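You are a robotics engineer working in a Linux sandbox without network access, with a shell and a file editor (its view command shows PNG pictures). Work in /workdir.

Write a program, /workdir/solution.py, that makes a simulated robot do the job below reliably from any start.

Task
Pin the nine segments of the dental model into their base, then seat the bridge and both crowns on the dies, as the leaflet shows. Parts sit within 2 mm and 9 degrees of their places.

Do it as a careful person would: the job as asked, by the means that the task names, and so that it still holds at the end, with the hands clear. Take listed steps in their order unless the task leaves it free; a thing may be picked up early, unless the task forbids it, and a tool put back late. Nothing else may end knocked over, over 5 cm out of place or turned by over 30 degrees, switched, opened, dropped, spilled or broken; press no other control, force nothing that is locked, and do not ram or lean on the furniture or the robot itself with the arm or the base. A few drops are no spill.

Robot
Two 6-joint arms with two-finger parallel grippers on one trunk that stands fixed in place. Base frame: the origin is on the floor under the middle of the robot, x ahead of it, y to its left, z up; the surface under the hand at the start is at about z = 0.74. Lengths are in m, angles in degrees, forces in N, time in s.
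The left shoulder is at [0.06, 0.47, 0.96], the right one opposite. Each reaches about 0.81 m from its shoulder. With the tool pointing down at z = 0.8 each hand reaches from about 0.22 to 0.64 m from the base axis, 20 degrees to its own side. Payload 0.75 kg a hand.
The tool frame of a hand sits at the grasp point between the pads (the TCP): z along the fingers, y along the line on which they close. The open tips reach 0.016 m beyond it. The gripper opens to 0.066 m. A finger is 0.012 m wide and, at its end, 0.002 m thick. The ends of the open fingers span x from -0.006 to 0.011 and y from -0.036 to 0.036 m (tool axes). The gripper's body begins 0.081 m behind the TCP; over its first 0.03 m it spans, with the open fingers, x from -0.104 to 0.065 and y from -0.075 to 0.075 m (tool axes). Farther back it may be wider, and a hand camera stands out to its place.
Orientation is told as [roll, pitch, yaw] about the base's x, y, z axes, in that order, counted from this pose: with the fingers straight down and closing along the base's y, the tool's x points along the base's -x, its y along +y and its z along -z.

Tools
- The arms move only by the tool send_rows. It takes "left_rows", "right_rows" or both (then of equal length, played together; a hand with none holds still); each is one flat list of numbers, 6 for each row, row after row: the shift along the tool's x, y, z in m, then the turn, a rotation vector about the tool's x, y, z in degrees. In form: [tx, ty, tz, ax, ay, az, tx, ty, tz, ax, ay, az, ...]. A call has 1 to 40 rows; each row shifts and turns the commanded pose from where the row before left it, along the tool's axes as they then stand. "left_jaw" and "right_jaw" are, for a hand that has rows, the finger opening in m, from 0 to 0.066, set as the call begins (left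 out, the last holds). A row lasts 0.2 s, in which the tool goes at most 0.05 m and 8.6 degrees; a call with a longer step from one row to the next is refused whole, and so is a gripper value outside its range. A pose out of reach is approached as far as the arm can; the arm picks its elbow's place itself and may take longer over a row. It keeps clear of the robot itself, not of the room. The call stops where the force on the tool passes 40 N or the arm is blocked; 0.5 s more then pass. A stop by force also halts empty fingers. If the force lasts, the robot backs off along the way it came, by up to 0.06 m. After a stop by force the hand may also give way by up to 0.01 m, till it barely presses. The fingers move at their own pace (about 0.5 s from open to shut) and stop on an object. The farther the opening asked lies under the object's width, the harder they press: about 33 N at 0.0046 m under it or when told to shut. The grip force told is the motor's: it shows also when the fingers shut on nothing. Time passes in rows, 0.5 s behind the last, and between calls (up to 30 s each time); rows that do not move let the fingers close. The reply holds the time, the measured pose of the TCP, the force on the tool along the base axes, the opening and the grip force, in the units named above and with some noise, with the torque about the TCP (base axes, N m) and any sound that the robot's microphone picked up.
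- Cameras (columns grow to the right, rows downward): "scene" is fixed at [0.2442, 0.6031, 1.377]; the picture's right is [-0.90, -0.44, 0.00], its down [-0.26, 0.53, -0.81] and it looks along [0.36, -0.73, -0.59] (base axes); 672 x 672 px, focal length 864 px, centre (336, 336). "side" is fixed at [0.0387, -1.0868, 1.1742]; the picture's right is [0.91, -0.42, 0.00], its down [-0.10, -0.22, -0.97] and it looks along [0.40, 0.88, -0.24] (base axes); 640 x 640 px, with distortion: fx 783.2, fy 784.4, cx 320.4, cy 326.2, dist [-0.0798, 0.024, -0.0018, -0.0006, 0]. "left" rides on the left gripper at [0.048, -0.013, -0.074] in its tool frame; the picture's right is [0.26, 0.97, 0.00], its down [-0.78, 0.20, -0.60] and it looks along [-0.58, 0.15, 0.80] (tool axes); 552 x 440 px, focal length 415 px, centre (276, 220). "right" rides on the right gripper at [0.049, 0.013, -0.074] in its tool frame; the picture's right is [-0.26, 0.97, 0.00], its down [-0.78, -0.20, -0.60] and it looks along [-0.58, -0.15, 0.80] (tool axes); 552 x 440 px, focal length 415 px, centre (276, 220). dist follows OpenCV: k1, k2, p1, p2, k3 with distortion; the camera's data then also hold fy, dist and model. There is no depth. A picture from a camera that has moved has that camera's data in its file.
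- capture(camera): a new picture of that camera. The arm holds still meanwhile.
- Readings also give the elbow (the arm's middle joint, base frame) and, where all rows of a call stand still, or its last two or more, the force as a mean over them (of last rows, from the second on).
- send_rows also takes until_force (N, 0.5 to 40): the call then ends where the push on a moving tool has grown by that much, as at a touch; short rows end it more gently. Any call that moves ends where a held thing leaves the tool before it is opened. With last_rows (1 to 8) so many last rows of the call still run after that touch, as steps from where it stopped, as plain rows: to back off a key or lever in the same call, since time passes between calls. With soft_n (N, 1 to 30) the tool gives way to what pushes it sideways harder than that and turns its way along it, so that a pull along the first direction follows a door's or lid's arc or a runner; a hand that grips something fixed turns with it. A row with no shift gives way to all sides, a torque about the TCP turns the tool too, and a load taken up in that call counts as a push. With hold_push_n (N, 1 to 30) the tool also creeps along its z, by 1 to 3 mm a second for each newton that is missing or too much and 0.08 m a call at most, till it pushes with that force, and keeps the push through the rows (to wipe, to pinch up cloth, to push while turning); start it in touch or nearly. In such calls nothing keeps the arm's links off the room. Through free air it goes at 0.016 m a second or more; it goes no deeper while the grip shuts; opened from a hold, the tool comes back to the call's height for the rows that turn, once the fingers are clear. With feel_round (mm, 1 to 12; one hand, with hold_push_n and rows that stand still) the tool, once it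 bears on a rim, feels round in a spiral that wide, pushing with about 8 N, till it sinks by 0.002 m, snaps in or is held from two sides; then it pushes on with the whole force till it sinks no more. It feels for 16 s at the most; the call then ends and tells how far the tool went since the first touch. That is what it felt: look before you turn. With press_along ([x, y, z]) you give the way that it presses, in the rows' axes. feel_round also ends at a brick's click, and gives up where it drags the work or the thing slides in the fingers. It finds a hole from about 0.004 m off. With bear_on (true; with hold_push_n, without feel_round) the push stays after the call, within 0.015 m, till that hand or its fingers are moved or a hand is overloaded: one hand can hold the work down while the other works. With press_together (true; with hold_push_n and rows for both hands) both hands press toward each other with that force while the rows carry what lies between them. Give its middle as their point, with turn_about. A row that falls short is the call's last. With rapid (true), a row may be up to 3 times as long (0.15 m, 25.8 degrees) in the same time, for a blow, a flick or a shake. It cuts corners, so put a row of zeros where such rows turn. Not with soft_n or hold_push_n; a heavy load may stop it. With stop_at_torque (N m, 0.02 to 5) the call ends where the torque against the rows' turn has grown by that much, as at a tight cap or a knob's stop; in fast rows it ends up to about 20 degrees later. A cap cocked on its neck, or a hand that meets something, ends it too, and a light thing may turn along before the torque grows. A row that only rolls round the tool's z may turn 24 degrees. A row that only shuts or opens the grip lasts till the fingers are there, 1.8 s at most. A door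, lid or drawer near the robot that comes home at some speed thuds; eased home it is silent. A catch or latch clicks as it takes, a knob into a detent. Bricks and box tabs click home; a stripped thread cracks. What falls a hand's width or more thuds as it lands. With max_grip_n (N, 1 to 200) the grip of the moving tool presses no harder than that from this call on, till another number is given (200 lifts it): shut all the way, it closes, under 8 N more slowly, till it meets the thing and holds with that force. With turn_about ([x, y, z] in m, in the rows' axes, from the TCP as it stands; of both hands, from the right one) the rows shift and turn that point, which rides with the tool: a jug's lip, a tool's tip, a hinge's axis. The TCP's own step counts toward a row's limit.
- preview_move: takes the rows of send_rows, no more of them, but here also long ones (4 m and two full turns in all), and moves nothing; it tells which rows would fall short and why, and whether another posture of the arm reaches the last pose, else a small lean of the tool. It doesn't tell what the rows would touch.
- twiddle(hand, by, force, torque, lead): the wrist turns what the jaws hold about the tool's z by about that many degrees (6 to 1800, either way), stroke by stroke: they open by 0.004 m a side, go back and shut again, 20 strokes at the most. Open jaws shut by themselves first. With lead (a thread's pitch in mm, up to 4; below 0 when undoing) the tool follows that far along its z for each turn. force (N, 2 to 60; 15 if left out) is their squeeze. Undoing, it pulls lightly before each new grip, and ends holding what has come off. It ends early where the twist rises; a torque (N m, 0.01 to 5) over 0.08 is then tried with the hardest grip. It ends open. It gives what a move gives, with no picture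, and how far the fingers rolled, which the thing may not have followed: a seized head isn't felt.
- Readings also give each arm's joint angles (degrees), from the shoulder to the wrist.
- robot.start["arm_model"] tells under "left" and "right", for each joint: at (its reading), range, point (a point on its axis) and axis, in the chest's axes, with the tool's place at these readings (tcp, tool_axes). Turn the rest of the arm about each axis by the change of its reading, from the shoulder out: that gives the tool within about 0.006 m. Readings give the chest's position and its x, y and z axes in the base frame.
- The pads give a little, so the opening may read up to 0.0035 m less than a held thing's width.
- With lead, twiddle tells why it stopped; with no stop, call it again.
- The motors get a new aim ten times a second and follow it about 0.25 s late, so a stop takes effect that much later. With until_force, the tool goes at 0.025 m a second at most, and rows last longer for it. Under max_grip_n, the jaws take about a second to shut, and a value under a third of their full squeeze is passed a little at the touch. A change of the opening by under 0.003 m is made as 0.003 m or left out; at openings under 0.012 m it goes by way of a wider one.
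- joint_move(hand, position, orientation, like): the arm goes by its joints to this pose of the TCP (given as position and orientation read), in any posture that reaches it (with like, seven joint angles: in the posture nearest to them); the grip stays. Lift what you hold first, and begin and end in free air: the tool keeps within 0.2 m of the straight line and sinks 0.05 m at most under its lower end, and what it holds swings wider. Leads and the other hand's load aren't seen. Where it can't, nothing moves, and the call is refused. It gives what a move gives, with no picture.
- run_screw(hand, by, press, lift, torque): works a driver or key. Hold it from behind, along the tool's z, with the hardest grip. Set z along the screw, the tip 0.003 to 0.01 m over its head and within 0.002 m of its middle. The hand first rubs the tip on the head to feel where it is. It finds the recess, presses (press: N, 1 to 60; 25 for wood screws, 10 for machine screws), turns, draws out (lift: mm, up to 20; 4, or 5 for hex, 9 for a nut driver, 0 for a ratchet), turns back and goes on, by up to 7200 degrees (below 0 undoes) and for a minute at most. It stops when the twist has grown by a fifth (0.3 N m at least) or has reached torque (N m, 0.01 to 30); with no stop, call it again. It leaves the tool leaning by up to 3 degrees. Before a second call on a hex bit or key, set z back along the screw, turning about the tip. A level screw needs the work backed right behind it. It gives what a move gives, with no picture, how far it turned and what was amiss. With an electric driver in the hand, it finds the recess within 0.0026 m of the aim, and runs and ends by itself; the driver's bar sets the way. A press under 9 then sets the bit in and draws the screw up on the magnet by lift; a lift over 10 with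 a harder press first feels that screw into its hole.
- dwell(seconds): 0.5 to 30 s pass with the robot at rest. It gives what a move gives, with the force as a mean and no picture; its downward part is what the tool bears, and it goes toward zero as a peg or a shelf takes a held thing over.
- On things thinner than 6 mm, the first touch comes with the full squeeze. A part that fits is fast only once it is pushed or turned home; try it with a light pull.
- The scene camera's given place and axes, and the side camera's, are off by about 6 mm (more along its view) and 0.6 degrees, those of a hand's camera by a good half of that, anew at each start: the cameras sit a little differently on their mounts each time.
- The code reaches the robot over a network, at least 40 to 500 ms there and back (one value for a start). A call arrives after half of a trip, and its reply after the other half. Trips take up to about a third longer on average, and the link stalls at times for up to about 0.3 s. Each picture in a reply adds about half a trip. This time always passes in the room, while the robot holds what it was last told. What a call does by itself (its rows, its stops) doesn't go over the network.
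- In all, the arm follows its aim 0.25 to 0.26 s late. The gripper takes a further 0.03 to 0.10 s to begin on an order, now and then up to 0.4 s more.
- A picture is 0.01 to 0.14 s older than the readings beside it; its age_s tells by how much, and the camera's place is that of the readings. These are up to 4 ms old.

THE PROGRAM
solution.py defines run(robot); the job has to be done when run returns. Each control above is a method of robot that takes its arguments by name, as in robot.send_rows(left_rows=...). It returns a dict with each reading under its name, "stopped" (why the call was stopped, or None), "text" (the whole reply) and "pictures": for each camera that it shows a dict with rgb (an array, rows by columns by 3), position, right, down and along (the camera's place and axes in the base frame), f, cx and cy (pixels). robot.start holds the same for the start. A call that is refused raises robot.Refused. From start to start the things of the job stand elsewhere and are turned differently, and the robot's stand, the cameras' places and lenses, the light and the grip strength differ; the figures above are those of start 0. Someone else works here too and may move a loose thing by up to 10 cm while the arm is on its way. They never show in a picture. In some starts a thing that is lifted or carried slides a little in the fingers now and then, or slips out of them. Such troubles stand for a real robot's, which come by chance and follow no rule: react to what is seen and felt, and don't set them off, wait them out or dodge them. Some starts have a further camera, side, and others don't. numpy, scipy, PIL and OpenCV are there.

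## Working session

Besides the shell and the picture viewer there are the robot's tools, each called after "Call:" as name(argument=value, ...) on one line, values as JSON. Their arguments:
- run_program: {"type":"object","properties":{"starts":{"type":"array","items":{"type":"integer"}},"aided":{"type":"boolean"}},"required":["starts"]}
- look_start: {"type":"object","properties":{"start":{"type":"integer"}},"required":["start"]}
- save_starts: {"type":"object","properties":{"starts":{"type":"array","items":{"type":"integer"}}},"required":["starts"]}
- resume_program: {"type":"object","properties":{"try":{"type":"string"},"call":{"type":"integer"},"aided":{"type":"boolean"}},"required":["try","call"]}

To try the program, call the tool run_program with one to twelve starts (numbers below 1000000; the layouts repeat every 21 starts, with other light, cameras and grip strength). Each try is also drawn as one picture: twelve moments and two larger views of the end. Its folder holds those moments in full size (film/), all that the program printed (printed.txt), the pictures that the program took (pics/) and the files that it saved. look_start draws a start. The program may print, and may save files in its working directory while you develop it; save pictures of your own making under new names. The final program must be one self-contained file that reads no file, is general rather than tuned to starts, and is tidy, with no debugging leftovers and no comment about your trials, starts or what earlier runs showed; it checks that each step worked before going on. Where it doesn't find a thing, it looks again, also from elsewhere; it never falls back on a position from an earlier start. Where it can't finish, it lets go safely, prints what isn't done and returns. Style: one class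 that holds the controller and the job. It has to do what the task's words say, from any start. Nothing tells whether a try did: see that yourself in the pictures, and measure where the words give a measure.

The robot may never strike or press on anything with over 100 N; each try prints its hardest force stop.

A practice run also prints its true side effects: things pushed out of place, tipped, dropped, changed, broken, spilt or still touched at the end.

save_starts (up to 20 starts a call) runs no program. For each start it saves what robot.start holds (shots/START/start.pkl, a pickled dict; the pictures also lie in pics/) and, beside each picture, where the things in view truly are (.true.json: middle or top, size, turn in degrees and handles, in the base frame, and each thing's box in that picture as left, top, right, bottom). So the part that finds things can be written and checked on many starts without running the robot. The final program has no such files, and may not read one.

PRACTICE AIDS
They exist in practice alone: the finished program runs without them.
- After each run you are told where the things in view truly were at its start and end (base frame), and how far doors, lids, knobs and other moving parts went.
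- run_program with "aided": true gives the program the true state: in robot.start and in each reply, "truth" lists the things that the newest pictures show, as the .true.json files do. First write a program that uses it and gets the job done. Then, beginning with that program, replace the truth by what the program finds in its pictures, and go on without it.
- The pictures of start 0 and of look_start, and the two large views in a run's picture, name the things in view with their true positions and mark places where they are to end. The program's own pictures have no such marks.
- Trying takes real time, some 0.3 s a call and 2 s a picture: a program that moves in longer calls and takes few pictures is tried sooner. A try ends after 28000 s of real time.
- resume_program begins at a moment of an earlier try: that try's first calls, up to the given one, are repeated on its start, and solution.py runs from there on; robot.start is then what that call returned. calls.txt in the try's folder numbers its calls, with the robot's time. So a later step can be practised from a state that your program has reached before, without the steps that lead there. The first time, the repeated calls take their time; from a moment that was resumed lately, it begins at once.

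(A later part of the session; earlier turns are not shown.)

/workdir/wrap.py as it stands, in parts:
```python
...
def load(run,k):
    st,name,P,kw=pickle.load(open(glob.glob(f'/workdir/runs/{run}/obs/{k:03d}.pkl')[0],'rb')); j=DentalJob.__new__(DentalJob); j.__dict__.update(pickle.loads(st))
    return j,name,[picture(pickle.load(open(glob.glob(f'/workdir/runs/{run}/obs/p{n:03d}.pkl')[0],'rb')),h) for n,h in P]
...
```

```bash
cd /workdir && sed -n 612,984p job.py; cat wrap.py
```

```text
class Trouble(Exception):
    """A step did not work."""


class DentalJob:
    """The controller of both arms and the job that it does."""

    def __init__(self, robot):
        self.robot = robot
        self.reply = robot.start
        self.random = np.random.default_rng(0)
        self.joints = {hand: read_joints(robot.start, hand) for hand in SIDE}
        self.offsets = {hand: np.zeros(6) for hand in SIDE}
        self.parent, self.local = {}, {}
        self.covariance = np.zeros((6 * len(FRAMES),) * 2)
        self.command, self.mount = {hand: forward(hand, self.joints[hand])[0] for hand in SIDE}, {}
        self.leaning = {hand: np.zeros(6) for hand in SIDE}
        self.trail = {hand: np.r_[SAG, FRICTION] for hand in SIDE}
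        self.trail_doubt = {hand: np.diag(np.radians([.05] + [.25] * 5 + [.1, .2] + [.1] * 4) ** 2) for hand in SIDE}
        self.done, self.turned, self.lifted = set(), set(), set()
        self.hand, self.mishaps = 'right', 0
        for hand in SIDE:
            self.mount[hand] = inverse(forward(hand, self.joints[hand])[0]) @ camera_pose(robot.start['pictures'][hand])
            self.assume(hand, None, np.eye(4), SWAY)
            self.assume(hand + ' camera', hand, self.mount[hand], spread((3, 3, 5), .2))
            self.loosen(hand + ' joints', np.diag(np.radians([1.5, 1, 1, 3, 3, 1.5]) ** 2))

    # ------------------------------------------------------------------------------------ where things are

    def assume(self, name, parent, place, covariance):
        """Forgets what was known of a frame and puts it at a place in its parent."""
        self.parent[name], self.local[name] = parent, place
        self.covariance[SLOT[name]] = self.covariance[:, SLOT[name]] = 0
        self.loosen(name, covariance)

    def loosen(self, name, covariance):
        self.covariance[SLOT[name], SLOT[name]] += covariance

    def assume_lying(self, name, place, shift, turn):
        """Puts a part loose on a level surface, with so much doubt about its place and yaw."""
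        level = adjoint(inverse(place) @ at(*put(place, SHAPES[name].middle)))
        self.assume(name, None, place, level @ spread((shift, shift, .5), (2.5, 2.5, turn)) @ level.T)

    def slacken(self, name, degrees):
        """Allows for a thing's having turned so far: on the bench, about the pads, or in its holes."""
        if self.parent[name] is None:
            level = adjoint(pose(self.world(name)[:3, :3].T))
            self.loosen(name, level @ spread(np.array([.6, .6, 0]) * degrees, .4 * UP * degrees) @ level.T)
        elif self.parent[name] in SIDE:
            to_pads = adjoint(inverse(self.local[name]) @ at(*NIB))
            self.loosen(name, to_pads @ spread(.06 * degrees, PARTS[name].give * degrees * [.4, 1, .4]) @ to_pads.T)
        else:
            self.loosen(name, spread(.15 * degrees, PARTS[name].give * degrees))

    def world(self, name):
        if name in SIDE:
            return forward(name, self.joints[name] + self.offsets[name])[0] @ self.local[name]
        return self.world(self.parent[name]) @ self.local[name] if self.parent[name] else self.local[name]

    def twists(self, name):
        """How each error of the estimate would move a frame."""
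        twists = self.twists(self.parent[name]) if self.parent[name] else np.zeros((6, len(self.covariance)))
        twists[:, SLOT[name]] = adjoint(self.world(name))
        if name in SIDE:
            twists[:, SLOT[name + ' joints']] = forward(name, self.joints[name] + self.offsets[name])[1]
        return twists

    def relative_twists(self, name, viewer):
        return adjoint(inverse(self.world(name))) @ (self.twists(name) - self.twists(viewer))

    def hand_over(self, name, parent):
        """From now on the part moves with another parent."""
        change = np.eye(len(self.covariance))
        change[SLOT[name]] = self.relative_twists(name, parent)
        self.covariance = change @ self.covariance @ change.T
        self.parent[name], self.local[name] = parent, inverse(self.world(parent)) @ self.world(name)

    def snapshot(self):
        return dict(self.parent), dict(self.local), dict(self.offsets), self.covariance.copy()

    def restore(self, snapshot, correction=None):
        self.parent, self.local, self.offsets, self.covariance = (kept.copy() for kept in snapshot)
        if correction is not None:
            self.local = {name: place @ step(correction[SLOT[name]]) for name, place in self.local.items()}
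            self.offsets = {hand: old + correction[SLOT[hand + ' joints']] for hand, old in self.offsets.items()}

    def opening(self, hand):
        return self.reply[hand + '_grip_width'] * 1e3

    def held_by(self, hand):
        return [name for name in PARTS if self.parent.get(name) == hand]

    def things(self, without=()):
        """(pose, model) of all things that stand somewhere, the supports first."""
        names = [name for name in SHAPES if name in self.local and self.parent[name] not in SIDE]
        bodies = [(self.world(name), SHAPES[name]) for name in names if name not in without]
        return bodies + [(self.world('base'), FOOT)]

    def obstacles(self, name):
        """Points on all that a hand must keep off near a part: the other things, the trunk, and a leaning wall
        wherever the leaflet could be."""
        y, z = box(range(-330, 331, 12), range(0, 280, 10), [0]).T[:2]
        leaflet = np.c_[max(self.world(name)[0, 3] + 25, FAR_EDGE) + .73 * z, y, BENCH + z]
        trunk = np.c_[np.full(len(y), NEAR_EDGE), y / 2, BENCH + z]
        return np.vstack([cloud(self.things(without=[name]), 2), leaflet, trunk])

    def bench_map(self, low, high):
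        """A grid of points just over the bench and the supports, and for each the support's number (else -1)."""
        points = np.dstack(np.meshgrid(*map(np.arange, low, high, (2, 2)), [BENCH + 5], indexing='ij')).astype(float)
        numbers = np.full(points.shape[:2], -1)
        for number, (name, support) in enumerate(SUPPORTS.items()):
            over = covers(support.shape, put(inverse(self.world(name)), points))
            numbers[over], points[over, 2] = number, support.top + 5
        return points, numbers

    # ---------------------------------------------------------------------------------------------- seeing

    def capture(self, hand):
        shot = self.robot.capture(camera=hand)['pictures'][hand]
        # The camera's place differs a little from the readings; a large difference means that a joint has slipped.
        tool, twists, _ = forward(hand, self.joints[hand])
        drift = gap(tool, camera_pose(shot) @ inverse(self.mount[hand]))
        size = np.linalg.norm(drift[:3])
        self.mount[hand] = step(.3 * drift / max(size, 1)) @ self.mount[hand]
        slip = np.clip((size - .8) / .6, 0, 1) * adjoint(tool) @ drift
        self.joints[hand] = self.joints[hand] + np.linalg.lstsq(twists, slip, rcond=None)[0]
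        self.loosen(hand, spread(.12, .05))
        image = shot['rgb'].astype(np.float32)
        return SimpleNamespace(hand=hand, camera=hand + ' camera', image=image, size=np.array(image.shape[1::-1]),
                               focal=shot['f'], centre=np.array([shot['cx'], shot['cy']]) - .5, least_outline=20)

    def outline(self, picture, names):
        """Points where the named things' outlines should show in the picture, and the change of colour there."""
        scene = [(name, self.world(name), shape) for name, shape in SHAPES.items() if name in self.local]
        camera = self.world(picture.camera)
        # What lies well beyond the things is only background.
        beyond = inverse(camera @ at(0, 0, (inverse(camera) @ self.world(names[0]))[2, 3] + 15))
        for hand in SIDE:
            body = (fingers if hand == picture.hand else whole_hand)(self.world(hand), self.opening(hand))
            scene += [(hand, *piece) for piece in body if put(beyond, cloud([piece], 9))[:, 2].min() < 0]
        found = []
        for number, (name, place, shape) in enumerate(scene):
            if name in names:
                view = inverse(camera) @ place
                points, turn = put(view, shape.points), view[:3, :3].T
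                facing = [(points * (normals @ turn)).sum(1) < 0 for normals in (shape.normals, shape.next_normals)]
                rim = (facing[0] != facing[1]) & (points[:, 2] > 30) & in_view(picture, project(picture, points))
                if name in SIDE:
                    rim &= shape.points[:, 2] > -20
                points, runs = points[rim], shape.runs[rim] @ turn
                across = np.cross(points, runs)
                across *= np.sign((across * ((shape.normals + shape.next_normals)[rim] @ turn)).sum(1))[:, None]
                lengths = np.linalg.norm(project(picture, points + runs) - project(picture, points), axis=1)
                found.append(np.c_[points, across, lengths, np.full(len(points), number), shape.owners[rim]])
        found = np.vstack(found)
        points, across, owners = found[:, :3], found[:, 3:6], found[:, 7:].astype(int)
        across = across / (np.linalg.norm(across[:, :2], axis=1, keepdims=True) + 1e-9)
        pixels, normals = project(picture, points), across[:, :2]
        probes = rays_through(picture, np.vstack([pixels + normals * out for out in (-2.5, -.4, 2.)]))
        hits, tints = cast([body[1:] for body in scene], camera[:3, 3], probes @ camera[:3, :3].T)
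        hits, tints = hits.reshape(3, -1, 2), tints.reshape(3, -1, 4)
        hiding = np.array([name in SIDE and name not in names for name, _, _ in scene] + [False])
        change = np.c_[(tints[1] - tints[2])[:, :3], tints[1:, :, 3].max(0)]
        keep = (hits[1] == owners).all(1) & ~hiding[hits[..., 0]].any(0) & (tints[1] != tints[2]).any(1)
        points, across = points[keep], across[keep]
        slopes = picture.focal / points[:, 2:] * across @ camera[:3, :3].T
        return SimpleNamespace(
            names=np.array([name for name, _, _ in scene])[owners[keep, 0]], points=put(camera, points),
            pixels=pixels[keep], normals=normals[keep], weights=np.minimum(found[keep, 6] / 2, 1),
            tints=(change[keep] / np.abs(change[keep]).sum(1, keepdims=True) ** .5).astype(np.float32),
            slopes=np.c_[slopes, np.cross(put(camera, points), slopes)])

    def search(self, names, pictures):
        """A correction that brings the first named thing, with those on it, near its outline in the pictures."""
        place = self.world(names[0])
        twists = self.relative_twists(names[0], pictures[0].camera)
        root = np.linalg.cholesky(twists @ self.covariance @ twists.T + spread(.01, .01))
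        views, stiffness = [], np.zeros((6, 6))
        for picture in pictures:
            outline = self.outline(picture, names)
            if len(outline.points):
                some = self.random.choice(len(outline.points), 160, p=outline.weights / outline.weights.sum())
                to_camera, points = inverse(self.world(picture.camera)), outline.points[some]
                pixels = outline.pixels[some]
                nudged = [points + twist[:3] + np.cross(twist[3:], points) for twist in (adjoint(place) @ root).T * .01]
                moves = (project(picture, put(to_camera, nudged)) - pixels) / .01
                views.append((picture, pixels, outline.normals[some], outline.tints[some], moves.astype(np.float32)))
                stiffness += np.einsum('ink,jnk->ij', moves, moves) / 160 / len(pictures)
        widest = np.sqrt(np.linalg.eigvalsh(stiffness)[-1])
        guesses = self.random.standard_normal((int(np.clip(400 * widest, 600, 9000)), 6)) * 1.5
        guesses[0] = 0
        for radius in (7, 5, 3.5, 2.5, 2, 1.5, 1.5)[0 if widest > 8 else 2:]:
            scores = -.004 * (guesses ** 2).sum(1)
            for picture, pixels, normals, tints, moves in views:
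                image = cv2.GaussianBlur(picture.image, (0, 0), radius / 2.5)
                moved = pixels + np.tensordot(guesses, moves, 1)
                inner, outer = (colours_at(image, moved + normals * out) for out in (-radius, radius))
                contrast = agreement(inner - outer, tints) / ((inner + outer) @ np.full(3, 1 / 6, np.float32) + 25)
                scores += (np.tanh(contrast / .3).clip(-.3) * in_view(picture, moved, 0)).mean(1) / len(views)
            best = guesses[np.argsort(-scores)[:40]]
            scatter = np.linalg.cholesky(np.linalg.inv(2 * np.eye(6) + stiffness / (.4 * radius) ** 2))
            guesses = np.vstack([best, np.repeat(best, 20, 0) + self.random.standard_normal((800, 6)) @ scatter.T])
        return self.covariance @ twists.T @ np.linalg.solve(root.T, best[0])

    def shown(self, names, pictures):
        """The share of the named things' outlines that the pictures show where they are expected."""
        found = total = 0.
        for picture in pictures:
            outline = self.outline(picture, names)
            if len(outline.points):
                misses, sharp = find_edges(picture, outline.pixels, outline.normals, outline.tints, 2)
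                found += outline.weights @ (sharp & (np.abs(misses) < 1))
                total += outline.weights.sum()
        return found / max(total, pictures[0].least_outline)

    def weigh_edges(self, picture, names, reach, correction):
        """What the edges near the outlines tell of the estimate's errors: an information matrix and vector."""
        information, pull = np.zeros_like(self.covariance), np.zeros(len(self.covariance))
        outline = self.outline(picture, names)
        if not len(outline.points):
            return information, pull
        misses, sharp = find_edges(picture, outline.pixels, outline.normals, outline.tints, reach)
        weights = outline.weights * sharp / (1 + (misses / (.3 * reach + .1)) ** 2) ** 2 / .5 ** 2
        for name in set(outline.names):
            mine = outline.names == name
            rows = outline.slopes[mine] @ (self.twists(name) - self.twists(picture.camera))
            # Blur and tint may swell or shift an outline as a whole, which tells nothing of its pose.
            bias = np.c_[np.ones(mine.sum()), outline.normals[mine]]
            weighted = weights[mine, None] * bias
            taken_up = np.linalg.solve(bias.T @ weighted + np.diag(np.array([.3, .15, .15]) ** -2), weighted.T)
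            weighing = weights[mine] * rows.T - rows.T @ weighted @ taken_up
            information += weighing @ rows
            pull += weighing @ (misses[mine] + rows @ correction)
        return information, pull

    def observe(self, name, *pictures, least=.5):
        """Fits a thing, and the parts on it, to the pictures. Returns the share of the outline that was found;
        with less than the least share the estimate stays as it was and 0 is returned."""
        names = [name] + [part for part in PARTS if self.parent.get(part) == name]
        before = self.snapshot()
        correction = self.search(names, pictures)
< truncated lines 242-331 >
...  x, y = np.meshgrid(np.arange(240, 800, cell), np.arange(-500, 500, cell), indexing='ij')
        camera = self.world(picture.camera)
        points = np.dstack([x, y, np.full(x.shape, support.top + solid.corners[:, 2].mean())])
        pixels = project(picture, put(inverse(camera), points))
        rays = unit(points.reshape(-1, 3) - camera[:3, 3])
        hits, _ = cast(fingers(self.world(picture.hand), self.opening(picture.hand)), camera[:3, 3], rays)
        seen = cv2.erode(np.float32(in_view(picture, pixels) & (hits[:, 0] < 0).reshape(x.shape)), np.ones((5, 5)))
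        flat = colours_at(cv2.GaussianBlur(picture.image, (0, 0), .8), pixels)
        level = np.log(flat + 10) @ np.float32(support.hue)
        around = cv2.blur(level * seen, (13, 13)) / (cv2.blur(seen, (13, 13)) + 1e-3)
        level = np.tanh((level - around) / .25) * seen
        scores = []
        for yaw in support.yaws:
            kernel = np.zeros((91, 91), np.float32)
            corners = put(at(0, 0, 0, yaw), solid.corners)[:, 1::-1] / cell + 45
            border = cv2.convexHull(corners.round().astype(np.int32))
            cv2.drawContours(kernel, [border], 0, 1, 2 if name == 'base' else cv2.FILLED)
            scores.append(cv2.filter2D(level.astype(np.float32), -1, kernel - cv2.blur(kernel, (9, 9))))
        best, turned = np.max(scores, 0), np.argmax(scores, 0)
        if name != 'base':
            best[y * SIDE[support.hand] < -40] = 0
        for other in SUPPORTS.keys() & self.local.keys() - {name}:
            best[covers(SHAPES[other], put(inverse(self.world(other)), points))] = 0
        for _ in range(7):
            spot = np.unravel_index(best.argmax(), best.shape)
            best[np.hypot(x - x[spot], y - y[spot]) < 25] = 0
            yield at(x[spot], y[spot], support.top, support.yaws[turned[spot]])

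    def spot(self, name, picture):
        """Looks for a support all over the picture."""
        def suppose(place):
            for part_name, part in PARTS.items():
                if part.support == name and part_name not in self.local:
                    self.assume(part_name, name, part.slot, IN_SLOT)
            self.assume(name, None, place, spread((25, 25, .5), (.1, .1, 5)))
            # The place was taken from this picture, so it shares the camera's error.
            twists = self.relative_twists(name, picture.camera)
            sight = unit(put(inverse(place), self.world(picture.camera)[:3, 3]))
            rows = np.vstack([np.cross(sight, np.eye(3)) @ twists[:3], twists[5] * 100])
            gain = self.covariance @ rows.T @ np.linalg.inv(rows @ self.covariance @ rows.T + 5 ** 2 * np.eye(4))
            self.covariance -= gain @ rows @ self.covariance
        return self.best_fit(name, [picture], suppose, list(self.likely_places(name, picture)), least=.6)

"""dev wrapper: logs, dumps of every observe, checkpoints"""
import traceback,shutil
from dv import *
class Proxy:
    def __init__(s,robot): s.r=robot; s.n=0; s.start=robot.start; s.Refused=robot.Refused; s.log=[]; s.seen={a:(np.array(b['centre'])*1e3,b['yaw']) for a,b in truth(robot.start.get('truth') or []).items()}; s.now=None
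    def __getattr__(s,k):
        def call(**kw):
            s.n+=1; r=getattr(s.r,k)(**kw); s.log.append((s.n,k,kw,{a:b for a,b in r.items() if a not in('pictures',)}))
            odd={a:b for a,b in r.items() if b and not(a in('text','t','pictures','truth','stops so far') or a.startswith(('left','right','chest')))}
            for a,b in truth(r.get('truth') or []).items():
                c=np.array(b['centre'])*1e3; o=s.seen.get(a); s.seen[a]=c,b['yaw']
                if o is not None and a!=s.now and (np.linalg.norm(c-o[0])>3.5 or abs((b['yaw']-o[1]+180)%360-180)>5): print('  ## moved',s.n,a,o,'->',c,b['yaw'],b.get('tilt'))
            if odd: print('  !!',s.n,k,str(odd)[:200])
            if r.get('heard')=='crash': raise RuntimeError('Error: crash heard')
            return r
        return call
def state(j): return pickle.dumps({k:({a:b for a,b in v.items() if a not in('pictures','arm_model','truth')} if k=='reply' else v) for k,v in j.__dict__.items() if k!='robot'})
class Dev(DentalJob):
    quiet=False
    def capture(s,hand):
        p=super().capture(hand); p.n=s.robot.n; p.all_marks=[]; os.makedirs('obs',exist_ok=True)
        pickle.dump(dict(rgb=p.image.astype(np.uint8),f=p.focal,cx=p.centre[0]+.5,cy=p.centre[1]+.5),open('obs/p%03d.pkl'%p.n,'wb')); return p
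    def try_places(s,name,p,places,*a):
        pickle.dump((state(s),name,[(p.n,p.hand)],(places,a)),open('obs/t%03d.pkl'%p.n,'wb')); s.quiet=True; t=time.process_time(); m,F=super().try_places(name,p,places,*a); s.quiet=False
        i=np.argsort(-m)[:4]; print('   tried c%d'%p.n,len(places),'%.0fs'%(time.process_time()-t),[(rest_of(name,F[k]),round(m[k],1)) for k in i],put(F[i[0]],SHAPES[name].middle).round(),'true',s.robot.seen.get(name)); return m,F
    def odd_spots(s,name): print('  ## searching',name,s.robot.n); yield from super().odd_spots(name)
    def lay_down(s,name): print('  ## laying',name,s.robot.n); super().lay_down(name)
    def shown(s,names,P):
        if s.quiet: return super().shown(names,P)
        tot=0
        for p in P:
            o=s.outline(p,names); tot+=o.weights.sum()
            if len(o.points) and getattr(s,'inside',0): p.all_marks.append((o,*find_edges(p,o.pixels,o.normals,o.tints,2))); np.save('obs/c%03d.npy'%p.n,np.median(o.pixels,0))
        r=super().shown(names,P); s.share=r,tot
        if not getattr(s,'inside',0): print('   shown',names[0].split()[0],'%.2f/%d'%s.share)
        return r
    def move(s,hand,tool,learn=False):
        super().move(hand,tool,learn); e=put(s.world(hand),NIB)-put(tool,NIB); print('    m%d'%s.robot.n,hand[0],e.round(1),'%.1f'%np.degrees(np.linalg.norm(gap(tool,s.world(hand))[3:])))
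    def observe(s,name,*P,**kw):
        if s.quiet: return super().observe(name,*P,**kw)
        os.makedirs('obs',exist_ok=True); s.k=getattr(s,'k',0)+1; st=state(s); t=time.process_time()
        cam=P[0].camera; A=inverse(s.world(cam))@s.world(name); s.inside=1; r=super().observe(name,*P,**kw); s.inside=0; e=gap(A,inverse(s.world(cam))@s.world(name))
        pickle.dump((st,name,[(p.n,p.hand) for p in P],kw),open('obs/%03d.pkl'%s.k,'wb'))
        for p in P:
            p.all_marks=p.all_marks[-2:]; cv2.imwrite('obs/d%03d.jpg'%p.n,draw(p),[1,85])
        print('  o%d c%s %s %s%.2f/%d'%(s.k,'+'.join(str(p.n)+p.hand[0] for p in P),name.split()[0],'' if r else 'FAIL ',*s.share),e[:3].round(1),np.degrees(e[3:]).round(1),'%.1fs'%(time.process_time()-t),file=s.out,flush=True)
        return r
    def checkpoint(s,tag):
        open('ck_%s.pkl'%tag,'wb').write(state(s)); print('==',tag,'call',s.robot.n,'t',s.reply['t'])
    def fit(s,name,*a,**kw):
        s.checkpoint(name.split()[0]); s.robot.now=name; return super().fit(name,*a,**kw)
    def turn_support(s,name): print('  ## turning',name,s.robot.n); super().turn_support(name)
    def press(s,name): print('  ## pressing',name,s.robot.n); super().press(name)
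    def command_joints(s,hand,joints):
        super().command_joints(hand,joints)
        if 'leaflet' in s.robot.seen:
            c,yaw=s.robot.seen['leaflet']; P=put(inverse(at(c[0],c[1],740,yaw)),cloud(whole_hand(s.world(hand),s.opening(hand)),5))
            d=np.maximum((P[:,2]*193-(P[:,1]+96.5)*265)/328,np.abs(P[:,0])-210).min()
            if d<min(12,getattr(s,'least',99)-2): s.least=d; print('  ## leaflet %.0f at'%d,s.robot.n,hand)
    @property
    def out(s): return sys.stdout
def go(robot,cls=Dev,resume=None,main=None):
    R=Proxy(robot); shutil.copy('/workdir/job.py','job_used.py')
    if resume:
        j=cls.__new__(cls); j.__dict__.update(pickle.load(open(resume[0],'rb'))); j.robot=R; R.n=resume[1]
    else: j=cls(R)
    real=sys.stdout; sys.stdout=open('full.txt','w',1)
    try: (main or cls.run)(j)
    except Exception: traceback.print_exc(file=sys.stdout)
    sys.stdout=real; pickle.dump(R.log,open('calls.pkl','wb')); open('ck_end.pkl','wb').write(state(j))
    print(open('full.txt').readlines()[-1][-120:].strip(),'cpu %.0f'%time.process_time())
def load(run,k):
    st,name,P,kw=pickle.load(open(glob.glob(f'/workdir/runs/{run}/obs/{k:03d}.pkl')[0],'rb')); j=DentalJob.__new__(DentalJob); j.__dict__.update(pickle.loads(st))
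    return j,name,[picture(pickle.load(open(glob.glob(f'/workdir/runs/{run}/obs/p{n:03d}.pkl')[0],'rb')),h) for n,h in P]
def go_on(robot,run,tag='end',count=1,cls=Dev,before=None):
    """resume at a checkpoint of a run and fit the next parts"""
    d=f'/workdir/runs/{run}'
    n=int(open(d+'/calls.txt').readlines()[-1].split()[0]) if tag=='end' else int([l for l in open(d+'/full.txt') if l.startswith('== '+tag+' ')][0].split()[3])
    def main(j):
        j.__dict__.setdefault('hand','right'); j.__dict__.setdefault('mishaps',0); j.__dict__.setdefault('turned',set()); j.k=0
        if before: before(j)
        for name in [p for p in PARTS if p not in j.done][:count]:
            j.fit(name); j.assume(name,'base',PARTS[name].seat,IN_SEAT); j.done.add(name)
        print('resumed parts done')
    go(robot,cls,(f'{d}/ck_{tag}.pkl',n),main)
class Dropper(Dev):
    """drops each part once at a random spot"""
    chance,hunt,budget={},.1,900
    def note(s,reply):
        super().note(reply)
        if s.robot.n>getattr(s,'began',0)+s.budget: raise RuntimeError('Error: over budget')
    def fit(s,name):
        s.rng=np.random.default_rng(int(s.reply['t']*10)); s.todrop=s.rng.random()<s.chance.get(name[:3],0); s.began=s.robot.n
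        try: super().fit(name)
        except Trouble as t: print('## FAILED',t); raise
    def pass_over(s,name,tk): print('  ## passing',name,s.robot.n); super().pass_over(name,tk)
    def carry_on(s,name,stuck):
        if not s.todrop: return super().carry_on(name,stuck)
        s.todrop=False; h=s.hand; P=s.obstacles(name)
        while 1:
            p=np.r_[s.rng.uniform(280,560),SIDE[h]*s.rng.uniform(-60,450),BENCH+s.rng.uniform(25,50)]
            T=pose(aimed(s.rng.uniform(0,360),s.rng.uniform(-15,70)),p)
            if np.linalg.norm((P-p)[:,:2],axis=1).min()>45 and s.strain(h,[T,raised(T,60)])<3 and s.has_room(T,40,P): break
        s.travel(h,T); s.set_jaws(h,s.opening(h)+20); s.lift(h,50); s.travel(h,s.looking_at(h,p*[1,1,0]+BENCH*UP,bearing(h,p),-5,330),66); s.capture(h)
        c=s.robot.seen[name][0]; print('  ## dropped',s.robot.n,p.round(),c)
        if s.rng.random()<s.hunt or c[2]>760: s.assume(name,PARTS[name].support,PARTS[name].slot,IN_SLOT)
        else: s.assume_lying(name,at(c[0]+s.rng.normal()*6,c[1]+s.rng.normal()*6,BENCH)@rests(name)[0],10,30)
        s.checkpoint('lost'+name.split()[0])
class Some(Dropper):
    """fits only some parts, and goes on after a failure"""
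    parts,budget=('pur','bar','blu','red','gre','sil','gol','whi'),700
    def run(s):
        s.prepare()
        for name in PARTS:
            if name[:3] not in s.parts: continue
            try: s.fit(name); s.assume(name,'base',PARTS[name].seat,IN_SEAT); s.done.add(name)
            except (Trouble,RuntimeError) as t:
                print('## gave up',name,t); s.began=s.robot.n
                for h in SIDE:
                    try: s.withdraw(h)
                    except Trouble as t: print('## withdraw',t)
                if s.parent[name] in SIDE: s.assume(name,PARTS[name].support,PARTS[name].slot,IN_SLOT)
            print('## end',name,s.robot.n,s.robot.seen.get(name))
        print('done',len(s.done))
class Mover(Some):
    """puts each part of the tile down somewhere near, as it stood, and forgets about it"""
    parts=('pur','blu','red','gre','sil','gol','whi')
    def carry_on(s,name,stuck):
        if not s.todrop: return Dev.carry_on(s,name,stuck)
        s.todrop=False; h=s.hand; T0=s.world('tile')@PARTS[name].slot; others=s.things(without=[name,'tile']); P=s.obstacles(name)
        for k in range(9999):
            a=s.rng.uniform(0,6.28); T=at(*s.rng.uniform(12,100)*np.array([np.cos(a),np.sin(a),0]))@T0; pts=put(T,SHAPES[name].points[::7])
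            on=covers(TILE,put(inverse(s.world('tile')),pts))
            if not on.all():
                if s.rng.random()<.85 or clearance([(s.world('tile'),TILE)],pts-6*UP)<6: continue
                T=raised(T,-6)
            tool=T@inverse(s.local[name])
            if clearance(others,pts)>12 and T[0,3]<630 and s.strain(h,[tool,raised(tool,40)])<5 and s.has_room(raised(tool,1),24,P): break
        s.travel(h,raised(tool,20))
        for z in (8,3,1): s.move(h,raised(tool,z),learn=True)
        s.set_jaws(h,s.opening(h)+14); s.lift(h,50); s.capture(h)
        print('  ## dropped',s.robot.n,T0[:3,3].round(),s.robot.seen[name][0]); s.assume(name,'tile',PARTS[name].slot,IN_SLOT); s.lifted.discard(name)
class Twister(Some):
    """misjudges a crown's yaw, and is blind to the cusps till some stage"""
    parts=('pre','blu','gre','gol','whi'); blind=None; stage=None
    def fit(s,name):
        s.blind=None
        if name in CROWNS:
            r=np.random.default_rng(int(s.reply['t']*10)); s.blind=r.choice(['grasp','aim','enter','is_seated','is_seated']); s.err=r.choice([-1,1])*r.uniform(10,30)
            print('  ## twist',name,s.blind,round(s.err)); s.local[name]=s.local[name]@at(0,0,0,s.err)
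        super().fit(name)
    def read_cusps(s,name,p):
        if s.blind and s.blind in [f.name for f in traceback.extract_stack()]: s.blind=None
        if not s.blind: print('   c%d true'%p.n,s.robot.seen[name][1],'belief %.0f'%np.degrees(np.arctan2(*s.world(name)[1::-1,0]))); return super().read_cusps(name,p)
class Far(Some):
    """drops parts far off, or close by other things"""
    budget=600
    def tow(s,name): print('  ## towing',name,s.robot.n); super().tow(name)
    def carry_on(s,name,stuck):
        if not s.todrop: return Dev.carry_on(s,name,stuck)
        s.todrop=False; h=s.hand; P=cloud(s.things(without=[name]),2); O=s.obstacles(name); near=s.rng.random()<.35
        for k in range(99999):
            p=np.r_[s.rng.uniform(280,650),SIDE[h]*s.rng.uniform(-60,400),BENCH+s.rng.uniform(22,36)]
            T=pose(aimed(s.rng.uniform(0,360),s.rng.uniform(-15,70)),p); d=np.linalg.norm((P-p)[:,:2],axis=1).min()
            if not(18<d<28 if near else d>35 and np.linalg.norm((p-shoulder(nearer_hand(p)))[:2])>610): continue
            c,yaw=s.robot.seen.get('leaflet',(np.array([710,0,0]),-90))
            if put(inverse(at(c[0],c[1],740,yaw)),p)[1]>-96.5-35: continue
            if s.strain(h,[T,raised(T,60)])<8 and s.has_room(T,40,P): break
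        s.travel(h,T); s.set_jaws(h,s.opening(h)+20); s.lift(h,50); s.travel(h,s.looking_at(h,p*[1,1,0]+BENCH*UP,bearing(h,p),-5,330),66); s.capture(h)
        c=s.robot.seen[name][0]; print('  ## dropped',s.robot.n,'near' if near else 'far',p.round(),c)
        if c[2]>760: s.assume(name,PARTS[name].support,PARTS[name].slot,IN_SLOT)
        else: s.assume_lying(name,at(c[0]+s.rng.normal()*6,c[1]+s.rng.normal()*6,BENCH)@rests(name)[0],10,30)
```

```bash
cd /workdir && cat runs/069_start1019/printed.txt | cut -c1-220 | head -30; tail -25 runs/069_start1019/calls.txt | cut -c1-260; echo; cat runs/069_start1016/printed.txt | cut -c1-200 | head -30
```

```text
Trying again: a move was stopped (stopped (left hand): the held thing left the tool; the commanded pose is now the measured one).
Trying again: a move was refused (it found no way there; nothing moved).
Trying again: a move was refused (it found no way there; nothing moved).
Trying again: a move was refused (it found no way there; nothing moved).
Trying again: a move was refused (it found no way there; nothing moved).
Trying again: a move was refused (it found no way there; nothing moved).
Trying again: a move was refused (it found no way there; nothing moved).
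Trying again: a move was refused (it found no way there; nothing moved).
Trying again: a move was refused (it found no way there; nothing moved).
Trying again: a move was refused (it found no way there; nothing moved).
Giving up: the canine segment could not be fitted.
Not done: canine segment, purple die, premolar segment, bare ridge segment, blue die, red die, green die, back molar segment, silver bridge, gold crown, white crown.
313 370.8 s capture
314 371.0 s capture
315 374.6 s send_rows
316 375.4 s joint_move
317 376.2 s joint_move
318 377.1 s joint_move
319 378.4 s send_rows
320 378.5 s capture
321 381.9 s send_rows
322 384.0 s send_rows
323 386.1 s send_rows
324 388.0 s send_rows
325 389.9 s send_rows
326 391.9 s send_rows
327 393.8 s send_rows
328 395.6 s send_rows
329 397.6 s joint_move
330 398.8 s joint_move
331 399.9 s joint_move
332 401.0 s dwell
333 402.2 s joint_move
334 403.4 s joint_move
335 404.8 s send_rows
336 405.9 s joint_move
337 407.0 s dwell

Trying again: a move was stopped (stopped in row 1 (right hand): the held thing left the tool; the commanded pose is now the measured one).
Trying again: the silver bridge does not go in.
Trying again: the silver bridge does not go in.
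Trying again: the silver bridge does not go in.
Trying again: the silver bridge is not where it was.
Trying again: the silver bridge is not where it was.
Trying again: the fingers get no hold on the silver bridge.
Trying again: a move was stopped (stopped (right hand): the held thing left the tool; the commanded pose is now the measured one).
Trying again: the silver bridge is nowhere to be seen.
Giving up: the silver bridge could not be fitted.
Not done: silver bridge, gold crown, white crown.
```

```bash
cd /workdir && sed -n 853,937p job.py; cat dv.py | head -60; cat sheet.py; cat tmp/mk.py
```

```text
        for reach in (4, 3, 2, 2, 2):
            self.restore(before, correction)
            information, pull = map(sum, zip(*(self.weigh_edges(each, names, reach, correction) for each in pictures)))
            covariance = np.linalg.solve(np.eye(len(pull)) + self.covariance @ information, self.covariance)
            correction = covariance @ pull
        self.restore(before, correction)
        self.covariance = (covariance + covariance.T) / 2
        share = self.shown(names, pictures)
        if share < least:
            self.restore(before)
        return share * (share >= least)

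    def best_fit(self, name, pictures, suppose, options, least=.5, enough=.8, handicap=0.):
        """Supposes one option after another and fits a thing to the pictures, till a fit is good enough. Keeps the
        best fit, giving later ones a handicap, and returns its share."""
        before = self.snapshot()
        best = -np.inf, 0., before
        for number, option in enumerate(options):
            self.restore(before)
            suppose(option)
            share = self.observe(name, *pictures, least=least)
            if share and share - handicap * number > best[0]:
                best = share - handicap * number, share, self.snapshot()
            if share > enough:
                break
        self.restore(best[2])
        return best[1]

    def follow(self, name, pictures):
        """Fits a thing to the pictures; if they don't agree well, allows for its having moved farther."""
        def fit(views, **limits):
            return self.best_fit(name, views, lambda degrees: self.slacken(name, degrees), (0, 5, 14), **limits)
        if name in SUPPORTS:
            return fit(pictures, least=.4, enough=.6, handicap=.09)
        if not PARTS[name].dies:
            return fit(pictures, handicap=.035)
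        return (fit(pictures, least=.3 if self.parent[name] else .45, enough=.7, handicap=.08)
                or fit([fine_detail(picture) for picture in pictures], least=.42, enough=.6, handicap=.08))

    def hangs_on(self, name, picture):
        """Tells whether a stand has come along with a part that was lifted off it."""
        part, before = PARTS[name], self.snapshot()
        hangs = self.follow(part.support, [picture]) < .6
        if hangs:
            doubt = adjoint(part.slot) @ spread(2, 8) @ adjoint(part.slot).T
            self.assume(part.support, None, self.world(name) @ inverse(part.slot), doubt)
            hangs = self.best_fit(part.support, [picture], lambda _: None, range(3), least=.85) > 0
        self.restore(before)
        return hangs

    def stump_shows(self, die, picture):
        """Tells whether the colour of a die's stump is seen where a crown should hide it."""
        shape, view = SHAPES[die], inverse(self.world(picture.camera)) @ self.world(die)
        points = (shape.points[shape.owners == len(shape.solids) - 1] + shape.solids[-1].centre) / 2
        colours = np.log(colours_at(picture.image, project(picture, put(view, points))[None])[0] + 10)
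        return np.mean(agreement(colours - colours.mean(1, keepdims=True), np.array(shape.solids[-1].tint)) > .3) > .4

    def screens(self, name, picture):
        """(pose, model) of all that could hide a part in a picture, the supports first."""
        other = OTHER[picture.hand]
        return (self.things(without=[name]) + fingers(self.world(picture.hand), self.opening(picture.hand))
                + whole_hand(self.world(other), self.opening(other)))

    def read_cusps(self, name, picture):
        """A crown's outline is the same all round, but its cusps show how it is turned: at the true yaw the picture
        is alike at all four. Corrects the yaw where that is plain to see, and tells whether it is."""
        place, camera = self.world(name), self.world(picture.camera)
        turns, grid, eye = np.arange(-45, 45), np.linspace(-CUSP_RADIUS, CUSP_RADIUS, 11), camera[:3, 3]
        patch = np.array([point for point in box(grid, grid, [0]) if np.linalg.norm(point) <= CUSP_RADIUS])
        cusps = np.array([put(at(0, 0, 0, turn), CUSPS) for turn in turns]).reshape(-1, 3)
        pixels = project(picture, put(inverse(camera) @ place, cusps[:, None] + patch))
        hits, _ = cast([(place, SHAPES[name])] + self.screens(name, picture), eye, unit(put(place, cusps) - eye))
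        if unit(put(inverse(place), eye))[2] < .34 or hits[:, 0].any() or not in_view(picture, pixels).all():
            print('   cusps hidden', unit(put(inverse(place), eye))[2], np.mean(hits[:, 0] != 0))
            return False
        levels = np.log(colours_at(picture.image, pixels) + 10)
        patterns = unit((levels - levels.mean(1, keepdims=True)).reshape(len(turns), 4, -1))
        likeness = ((patterns.sum(1) ** 2).sum(1) - 4) / 12
        turn = turns[likeness.argmax()]
        print('   cusps', turn, likeness.max(), likeness[45])
        plain = likeness.max() > .4
        if plain and abs(turn) > 3:
            self.local[name] = self.local[name] @ at(0, 0, 0, turn)
        return plain

import pickle,json,glob,time,sys,os
from job import *
np.set_printoptions(precision=2,suppress=True,linewidth=200)
def truth(L): return {(('left stand' if t['centre'][1]>0 else 'right stand') if t['name']=='die stand' else 'tile' if t['name']=='mixing tile' else t['name']):t for t in L}
def things(n):
    t={}
    for f in glob.glob(f'/workdir/shots/{n}/pics/*.true.json'): t.update(truth(json.load(open(f))['things']))
    return t
def offline(n=0): return DentalJob(SimpleNamespace(start=pickle.load(open(f'/workdir/shots/{n}/start.pkl','rb'))))
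def furnish(j,t):
    j.assume('base',None,at(540,-30,783.7),spread(1,1))
    for k in ('left stand','right stand','tile'): j.assume(k,None,at(t[k]['centre'][0]*1e3,t[k]['centre'][1]*1e3,SUPPORTS[k].top,t[k]['yaw']),spread(1,1))
    for k,p in PARTS.items(): j.assume(k,p.support,p.slot,spread(.2,.5))
def angles(T):
    z=T[:3,2]; return round(np.degrees(np.arctan2(z[1],z[0]))),round(np.degrees(np.arccos(-z[2])))
def show(T): return np.r_[T[:3,3],Rotation.from_matrix(T[:3,:3]).as_euler('xyz',degrees=True)]
def draw(p,k=2):
    im=cv2.resize(p.image[...,::-1].astype(np.uint8),None,fx=k,fy=k,interpolation=cv2.INTER_CUBIC)
    for o,m,f in getattr(p,'all_marks',[]) or ([p.marks] if hasattr(p,'marks') else []):
        for (u,v),ok in zip(o.pixels,f&(np.abs(m)<1)): cv2.circle(im,(int(((u+.5)*k-.5)*8),int(((v+.5)*k-.5)*8)),5,(0,255,0) if ok else (0,0,255),-1,cv2.LINE_AA,3)
    return im
def picture(shot,hand): return SimpleNamespace(least_outline=20,hand=hand,camera=hand+' camera',image=shot['rgb'].astype(np.float32),focal=shot['f'],centre=np.array([shot['cx'],shot['cy']])-.5,size=np.array(shot['rgb'].shape[1::-1]))
import cv2,numpy as np,sys,os
def sheet(files,out,cols=3,scale=1.0,rot=True,labels=None):
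    ims=[]
    for i,f in enumerate(files):
        im=cv2.imread(f) if isinstance(f,str) else f.copy()
        if rot: im=np.ascontiguousarray(im[::-1,::-1])
        if scale!=1: im=cv2.resize(im,None,fx=scale,fy=scale,interpolation=cv2.INTER_CUBIC if scale>1 else cv2.INTER_AREA)
        lab=labels[i] if labels else (os.path.basename(f)[:-4] if isinstance(f,str) else str(i))
        cv2.putText(im,lab,(5,18),0,0.55,(0,255,255),1,cv2.LINE_AA); ims.append(im)
    h=max(i.shape[0] for i in ims);w=max(i.shape[1] for i in ims)
    ims=[cv2.copyMakeBorder(i,0,h-i.shape[0],0,w-i.shape[1],0) for i in ims]
    while len(ims)%cols: ims.append(np.zeros_like(ims[0]))
    cv2.imwrite(out,np.vstack([np.hstack(ims[i:i+cols]) for i in range(0,len(ims),cols)]))
if __name__=='__main__':
    sheet(sys.argv[4:],sys.argv[1],int(sys.argv[2]),float(sys.argv[3]))
import sys,glob,pickle,os
run,call=sys.argv[1],int(sys.argv[2])
best=None
for f in sorted(glob.glob(f'runs/{run}/obs/[0-9]*.pkl')):
    st,name,P,kw=pickle.load(open(f,'rb')); n=max(p[0] for p in P)
    if n<=call and (best is None or n>best[0]): best=n,st,name
open(f'tmp/ck_{run}.pkl','wb').write(best[1]); print(best[0],best[2])
```

```bash
cd /workdir && ls runs/069_start1016/pics | awk -F_ '$1>=855 && $1<=960' | grep png | tr '\n' ' '; python3 -c "
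import pickle
R=pickle.load(open('tmp/brows.pkl','rb'))
print(len(R))
for r in R: print(r[0],r[1].split('/')[-1],r[2],[round(x*1e3) for x in r[3]['centre']],r[3]['yaw'],r[3].get('tilt'))
"
```

```text
862_right.png 868_right.png 874_right.png 879_right.png 884_right.png 888_right.png 893_right.png 901_right.png 904_right.png 910_right.png 915_right.png 921_right.png 928_right.png 929_left.png 940_right.png 941_left.png 954_right.png 955_left.png 958_right.png 959_left.png 177
runs/055_start101 t1113.pkl 75 [467, -330, 744] -144.0 180
runs/055_start101 t1117.pkl 10 [467, -330, 744] -144.0 180
runs/055_start101 t1208.pkl 75 [467, -330, 744] -144.0 180
runs/055_start101 t1211.pkl 10 [467, -330, 744] -144.0 180
runs/055_start101 t1257.pkl 75 [350, -214, 744] -101.0 0
runs/055_start101 t1261.pkl 10 [350, -214, 744] -101.0 0
runs/055_start101 t1287.pkl 75 [350, -214, 744] -101.0 0
runs/055_start101 t1291.pkl 10 [350, -214, 744] -101.0 0
runs/055_start101 t1381.pkl 75 [350, -214, 744] -101.0 0
runs/055_start101 t1385.pkl 10 [350, -214, 744] -101.0 0
runs/055_start101 t1403.pkl 75 [350, -214, 744] -101.0 0
runs/055_start101 t1407.pkl 10 [350, -214, 744] -101.0 0
runs/055_start101 t1425.pkl 75 [350, -214, 744] -101.0 0
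runs/055_start101 t1429.pkl 10 [350, -214, 744] -101.0 0
runs/055_start101 t1446.pkl 75 [350, -214, 744] -101.0 0
runs/055_start101 t1450.pkl 10 [350, -214, 744] -101.0 0
runs/055_start102 t1119.pkl 75 [267, -120, 744] -104.0 85
runs/055_start102 t1123.pkl 10 [267, -120, 744] -104.0 85
runs/055_start102 t1139.pkl 75 [267, -120, 744] -104.0 85
runs/055_start102 t1144.pkl 10 [267, -120, 744] -104.0 85
runs/055_start102 t1236.pkl 75 [267, -120, 744] -104.0 85
runs/055_start102 t1240.pkl 10 [267, -120, 744] -104.0 85
runs/055_start102 t1291.pkl 75 [425, -398, 744] 76.0 180
runs/055_start102 t1294.pkl 10 [425, -398, 744] 76.0 180
runs/055_start102 t1742.pkl 75 [450, -415, 744] -74.0 180
runs/055_start102 t1746.pkl 10 [450, -415, 744] -74.0 180
runs/055_start102 t1767.pkl 75 [450, -415, 744] -74.0 180
runs/055_start102 t1771.pkl 10 [450, -415, 744] -74.0 180
runs/055_start104 t1091.pkl 75 [465, -318, 744] 77.0 85
runs/055_start104 t1095.pkl 10 [465, -318, 744] 77.0 85
runs/055_start104 t1115.pkl 75 [465, -318, 744] 77.0 85
runs/055_start104 t1119.pkl 10 [465, -318, 744] 77.0 85
runs/055_start104 t1210.pkl 75 [465, -318, 744] 77.0 85
runs/055_start104 t1214.pkl 10 [465, -318, 744] 77.0 85
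runs/055_start104 t1231.pkl 75 [465, -318, 744] 77.0 85
runs/055_start104 t1234.pkl 10 [465, -318, 744] 77.0 85
runs/055_start104 t1323.pkl 75 [465, -318, 744] 77.0 85
runs/055_start104 t1326.pkl 10 [465, -318, 744] 77.0 85
runs/055_start104 t1347.pkl 75 [465, -318, 744] 77.0 85
runs/055_start104 t1351.pkl 10 [465, -318, 744] 77.0 85
runs/055_start104 t1523.pkl 75 [465, -318, 744] 77.0 85
runs/055_start104 t1527.pkl 10 [465, -318, 744] 77.0 85
runs/055_start104 t1543.pkl 75 [465, -318, 744] 77.0 85
runs/055_start104 t1547.pkl 10 [465, -318, 744] 77.0 85
runs/055_start104 t1565.pkl 75 [465, -318, 744] 77.0 85
runs/055_start104 t1570.pkl 10 [465, -318, 744] 77.0 85
runs/055_start104 t1622.pkl 75 [444, -398, 745] 79.0 112
runs/055_start104 t1626.pkl 10 [444, -398, 745] 79.0 112
runs/055_start104 t1716.pkl 75 [444, -398, 745] 79.0 112
runs/055_start104 t1720.pkl 10 [444, -398, 745] 79.0 112
runs/055_start104 t1725.pkl 75 [444, -398, 745] 79.0 112
runs/055_start104 t1730.pkl 10 [444, -398, 745] 79.0 112
runs/055_start104 t1766.pkl 75 [444, -398, 745] 79.0 112
runs/055_start104 t1859.pkl 75 [444, -398, 745] 79.0 112
runs/055_start104 t1865.pkl 10 [444, -398, 745] 79.0 112
runs/055_start104 t1882.pkl 75 [444, -398, 745] 79.0 112
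runs/055_start104 t1888.pkl 10 [444, -398, 745] 79.0 112
runs/057_start117 t632.pkl 60 [308, -218, 744] 71.0 85
runs/057_start117 t637.pkl 8 [308, -218, 744] 71.0 85
runs/057_start117 t953.pkl 60 [267, -126, 745] 115.0 112
runs/057_start117 t957.pkl 8 [267, -126, 745] 115.0 112
runs/057_start117 t1127.pkl 60 [267, -126, 745] 115.0 112
runs/057_start117 t1130.pkl 8 [267, -126, 745] 115.0 112
runs/057_start117 t1189.pkl 60 [247, -176, 744] -15.0 85
runs/057_start117 t1193.pkl 8 [247, -176, 744] -15.0 85
runs/057_start118 t823.pkl 60 [551, -426, 744] -26.0 85
runs/057_start118 t827.pkl 8 [551, -426, 744] -26.0 85
runs/057_start118 t893.pkl 60 [550, -426, 744] -29.0 85
runs/057_start118 t897.pkl 8 [550, -426, 744] -29.0 85
runs/057_start118 t1050.pkl 60 [550, -426, 744] -29.0 85
runs/057_start118 t1055.pkl 8 [550, -426, 744] -29.0 85
runs/057_start118 t1072.pkl 60 [550, -426, 744] -29.0 85
runs/057_start118 t1077.pkl 8 [550, -426, 744] -29.0 85
runs/057_start118 t1160.pkl 60 [446, -459, 744] 85.0 85
runs/057_start118 t1165.pkl 8 [446, -459, 744] 85.0 85
runs/057_start118 t1208.pkl 60 [418, -439, 744] -87.0 90
runs/057_start118 t1211.pkl 8 [418, -439, 744] -87.0 90
runs/057_start118 t1257.pkl 60 [298, -317, 745] 92.0 112
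runs/057_start118 t1260.pkl 8 [298, -317, 745] 92.0 112
runs/057_start118 t1311.pkl 60 [425, -433, 744] -61.0 90
runs/057_start118 t1314.pkl 8 [425, -433, 744] -61.0 90
runs/057_start118 t1476.pkl 60 [425, -433, 744] -61.0 90
runs/057_start118 t1479.pkl 8 [425, -433, 744] -61.0 90
runs/057_start119 t491.pkl 60 [381, 22, 744] -94.0 0
runs/057_start119 t495.pkl 8 [381, 22, 744] -94.0 0
runs/057_start120 t633.pkl 60 [482, -290, 744] 156.0 180
runs/057_start120 t637.pkl 8 [482, -290, 744] 156.0 180
runs/057_start120 t683.pkl 60 [457, -436, 744] -98.0 180
runs/057_start120 t686.pkl 8 [457, -436, 744] -98.0 180
runs/057_start120 t760.pkl 60 [388, -402, 744] -135.0 85
runs/057_start120 t764.pkl 8 [388, -402, 744] -135.0 85
runs/057_start120 t800.pkl 60 [407, -386, 745] 119.0 112
runs/057_start120 t804.pkl 8 [407, -386, 745] 119.0 112
runs/057_start120 t836.pkl 60 [368, -418, 744] 124.0 85
runs/057_start120 t840.pkl 8 [368, -418, 744] 124.0 85
runs/057_start120 t882.pkl 60 [460, -361, 744] -134.0 0
runs/057_start120 t887.pkl 8 [460, -361, 744] -134.0 0
runs/059_start121 t544.pkl 60 [626, -228, 750] -40.0 0
runs/059_start121 t551.pkl 8 [626, -228, 750] -40.0 0
runs/059_start121 t557.pkl 60 [626, -228, 750] -40.0 0
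runs/059_start121 t563.pkl 8 [626, -228, 750] -40.0 0
runs/059_start121 t569.pkl 60 [626, -228, 750] -40.0 0
runs/059_start121 t573.pkl 60 [626, -228, 750] -40.0 0
runs/059_start121 t578.pkl 8 [626, -228, 750] -40.0 0
runs/059_start122 t490.pkl 60 [604, -214, 750] -22.0 0
runs/059_start122 t495.pkl 60 [604, -214, 750] -22.0 0
runs/059_start122 t501.pkl 60 [604, -214, 750] -22.0 0
runs/059_start122 t505.pkl 60 [604, -214, 750] -22.0 0
runs/059_start122 t509.pkl 8 [604, -214, 750] -22.0 0
runs/059_start122 t514.pkl 60 [604, -214, 750] -22.0 0
runs/059_start122 t609.pkl 60 [604, -214, 750] -22.0 0
runs/059_start122 t614.pkl 60 [604, -214, 750] -22.0 0
runs/059_start122 t617.pkl 8 [604, -214, 750] -22.0 0
runs/059_start122 t623.pkl 60 [604, -214, 750] -22.0 0
runs/059_start122 t626.pkl 8 [604, -214, 750] -22.0 0
runs/059_start122 t630.pkl 60 [604, -214, 750] -22.0 0
runs/059_start122 t728.pkl 60 [604, -214, 750] -22.0 0
runs/059_start122 t732.pkl 60 [604, -214, 750] -22.0 0
runs/059_start122 t737.pkl 60 [604, -214, 750] -22.0 0
runs/059_start122 t742.pkl 60 [604, -214, 750] -22.0 0
runs/059_start122 t747.pkl 8 [604, -214, 750] -22.0 0
runs/059_start123 t519.pkl 60 [604, -241, 750] -16.0 0
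runs/059_start123 t523.pkl 60 [604, -241, 750] -16.0 0
runs/059_start124 t472.pkl 60 [584, -243, 750] 30.0 0
runs/059_start124 t476.pkl 8 [584, -243, 750] 30.0 0
runs/060_start122 t445.pkl 258 [543, -313, 744] -22.0 0
runs/060_start122 t450.pkl 60 [543, -313, 744] -22.0 0
runs/060_start122 t455.pkl 258 [543, -313, 744] -22.0 0
runs/060_start122 t458.pkl 60 [543, -313, 744] -22.0 0
runs/060_start122 t462.pkl 8 [543, -313, 744] -22.0 0
runs/060_start123 t426.pkl 261 [601, -235, 750] -15.0 0
runs/060_start123 t429.pkl 60 [601, -235, 750] -15.0 0
runs/060_start123 t433.pkl 8 [601, -235, 750] -15.0 0
runs/060_start125 t503.pkl 261 [556, -181, 750] -14.0 0
runs/060_start125 t506.pkl 60 [556, -181, 750] -14.0 0
runs/060_start125 t511.pkl 8 [556, -181, 750] -14.0 0
runs/060_start126 t440.pkl 258 [609, -268, 750] 3.0 0
runs/060_start126 t443.pkl 60 [609, -268, 750] 3.0 0
runs/060_start126 t447.pkl 8 [609, -268, 750] 3.0 0
runs/064_start123 t658.pkl 261 [624, -197, 750] -16.0 0
runs/064_start123 t661.pkl 60 [624, -197, 750] -16.0 0
runs/064_start123 t665.pkl 8 [624, -197, 750] -16.0 0
runs/064_start138 t416.pkl 258 [623, -221, 750] -4.0 105
runs/064_start138 t420.pkl 60 [623, -221, 750] -4.0 105
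runs/064_start138 t426.pkl 8 [623, -221, 750] -4.0 105
runs/064_start138 t430.pkl 258 [623, -221, 750] -4.0 105
runs/064_start138 t435.pkl 60 [623, -221, 750] -4.0 105
runs/064_start138 t441.pkl 8 [623, -221, 750] -4.0 105
runs/064_start138 t520.pkl 60 [623, -221, 750] -4.0 105
runs/064_start138 t525.pkl 60 [623, -221, 750] -4.0 105
runs/064_start138 t529.pkl 60 [623, -221, 750] -4.0 105
runs/064_start138 t534.pkl 60 [623, -221, 750] -4.0 105
runs/064_start138 t540.pkl 60 [623, -221, 750] -4.0 105
runs/064_start138 t572.pkl 258 [623, -221, 750] -4.0 105
runs/064_start138 t575.pkl 60 [623, -221, 750] -4.0 105
runs/064_start138 t581.pkl 8 [623, -221, 750] -4.0 105
runs/064_start138 t638.pkl 60 [346, -422, 744] -150.0 180
runs/064_start138 t641.pkl 8 [346, -422, 744] -150.0 180
runs/064_start138 t683.pkl 60 [377, -424, 744] -143.0 85
runs/064_start138 t686.pkl 8 [377, -424, 744] -143.0 85
runs/064_start138 t733.pkl 60 [266, -64, 744] -162.0 0
runs/064_start138 t736.pkl 8 [266, -64, 744] -162.0 0
runs/064_start139 t427.pkl 258 [522, -254, 750] 20.0 0
runs/064_start139 t430.pkl 60 [522, -254, 750] 20.0 0
runs/064_start139 t434.pkl 8 [522, -254, 750] 20.0 0
runs/064_start140 t484.pkl 258 [596, -252, 750] 11.0 0
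runs/064_start140 t487.pkl 60 [596, -252, 750] 11.0 0
runs/064_start140 t492.pkl 8 [596, -252, 750] 11.0 0
runs/064_start140 t544.pkl 258 [597, -251, 750] 4.0 0
runs/064_start140 t547.pkl 60 [597, -251, 750] 4.0 0
runs/064_start140 t551.pkl 8 [597, -251, 750] 4.0 0
runs/064_start141 t457.pkl 261 [468, -245, 744] -3.0 0
runs/064_start141 t460.pkl 60 [468, -245, 744] -3.0 0
runs/064_start141 t465.pkl 8 [468, -245, 744] -3.0 0
runs/064_start142 t422.pkl 260 [600, -249, 750] -35.0 0
runs/064_start142 t425.pkl 60 [600, -249, 750] -35.0 0
runs/064_start142 t429.pkl 8 [600, -249, 750] -35.0 0
```

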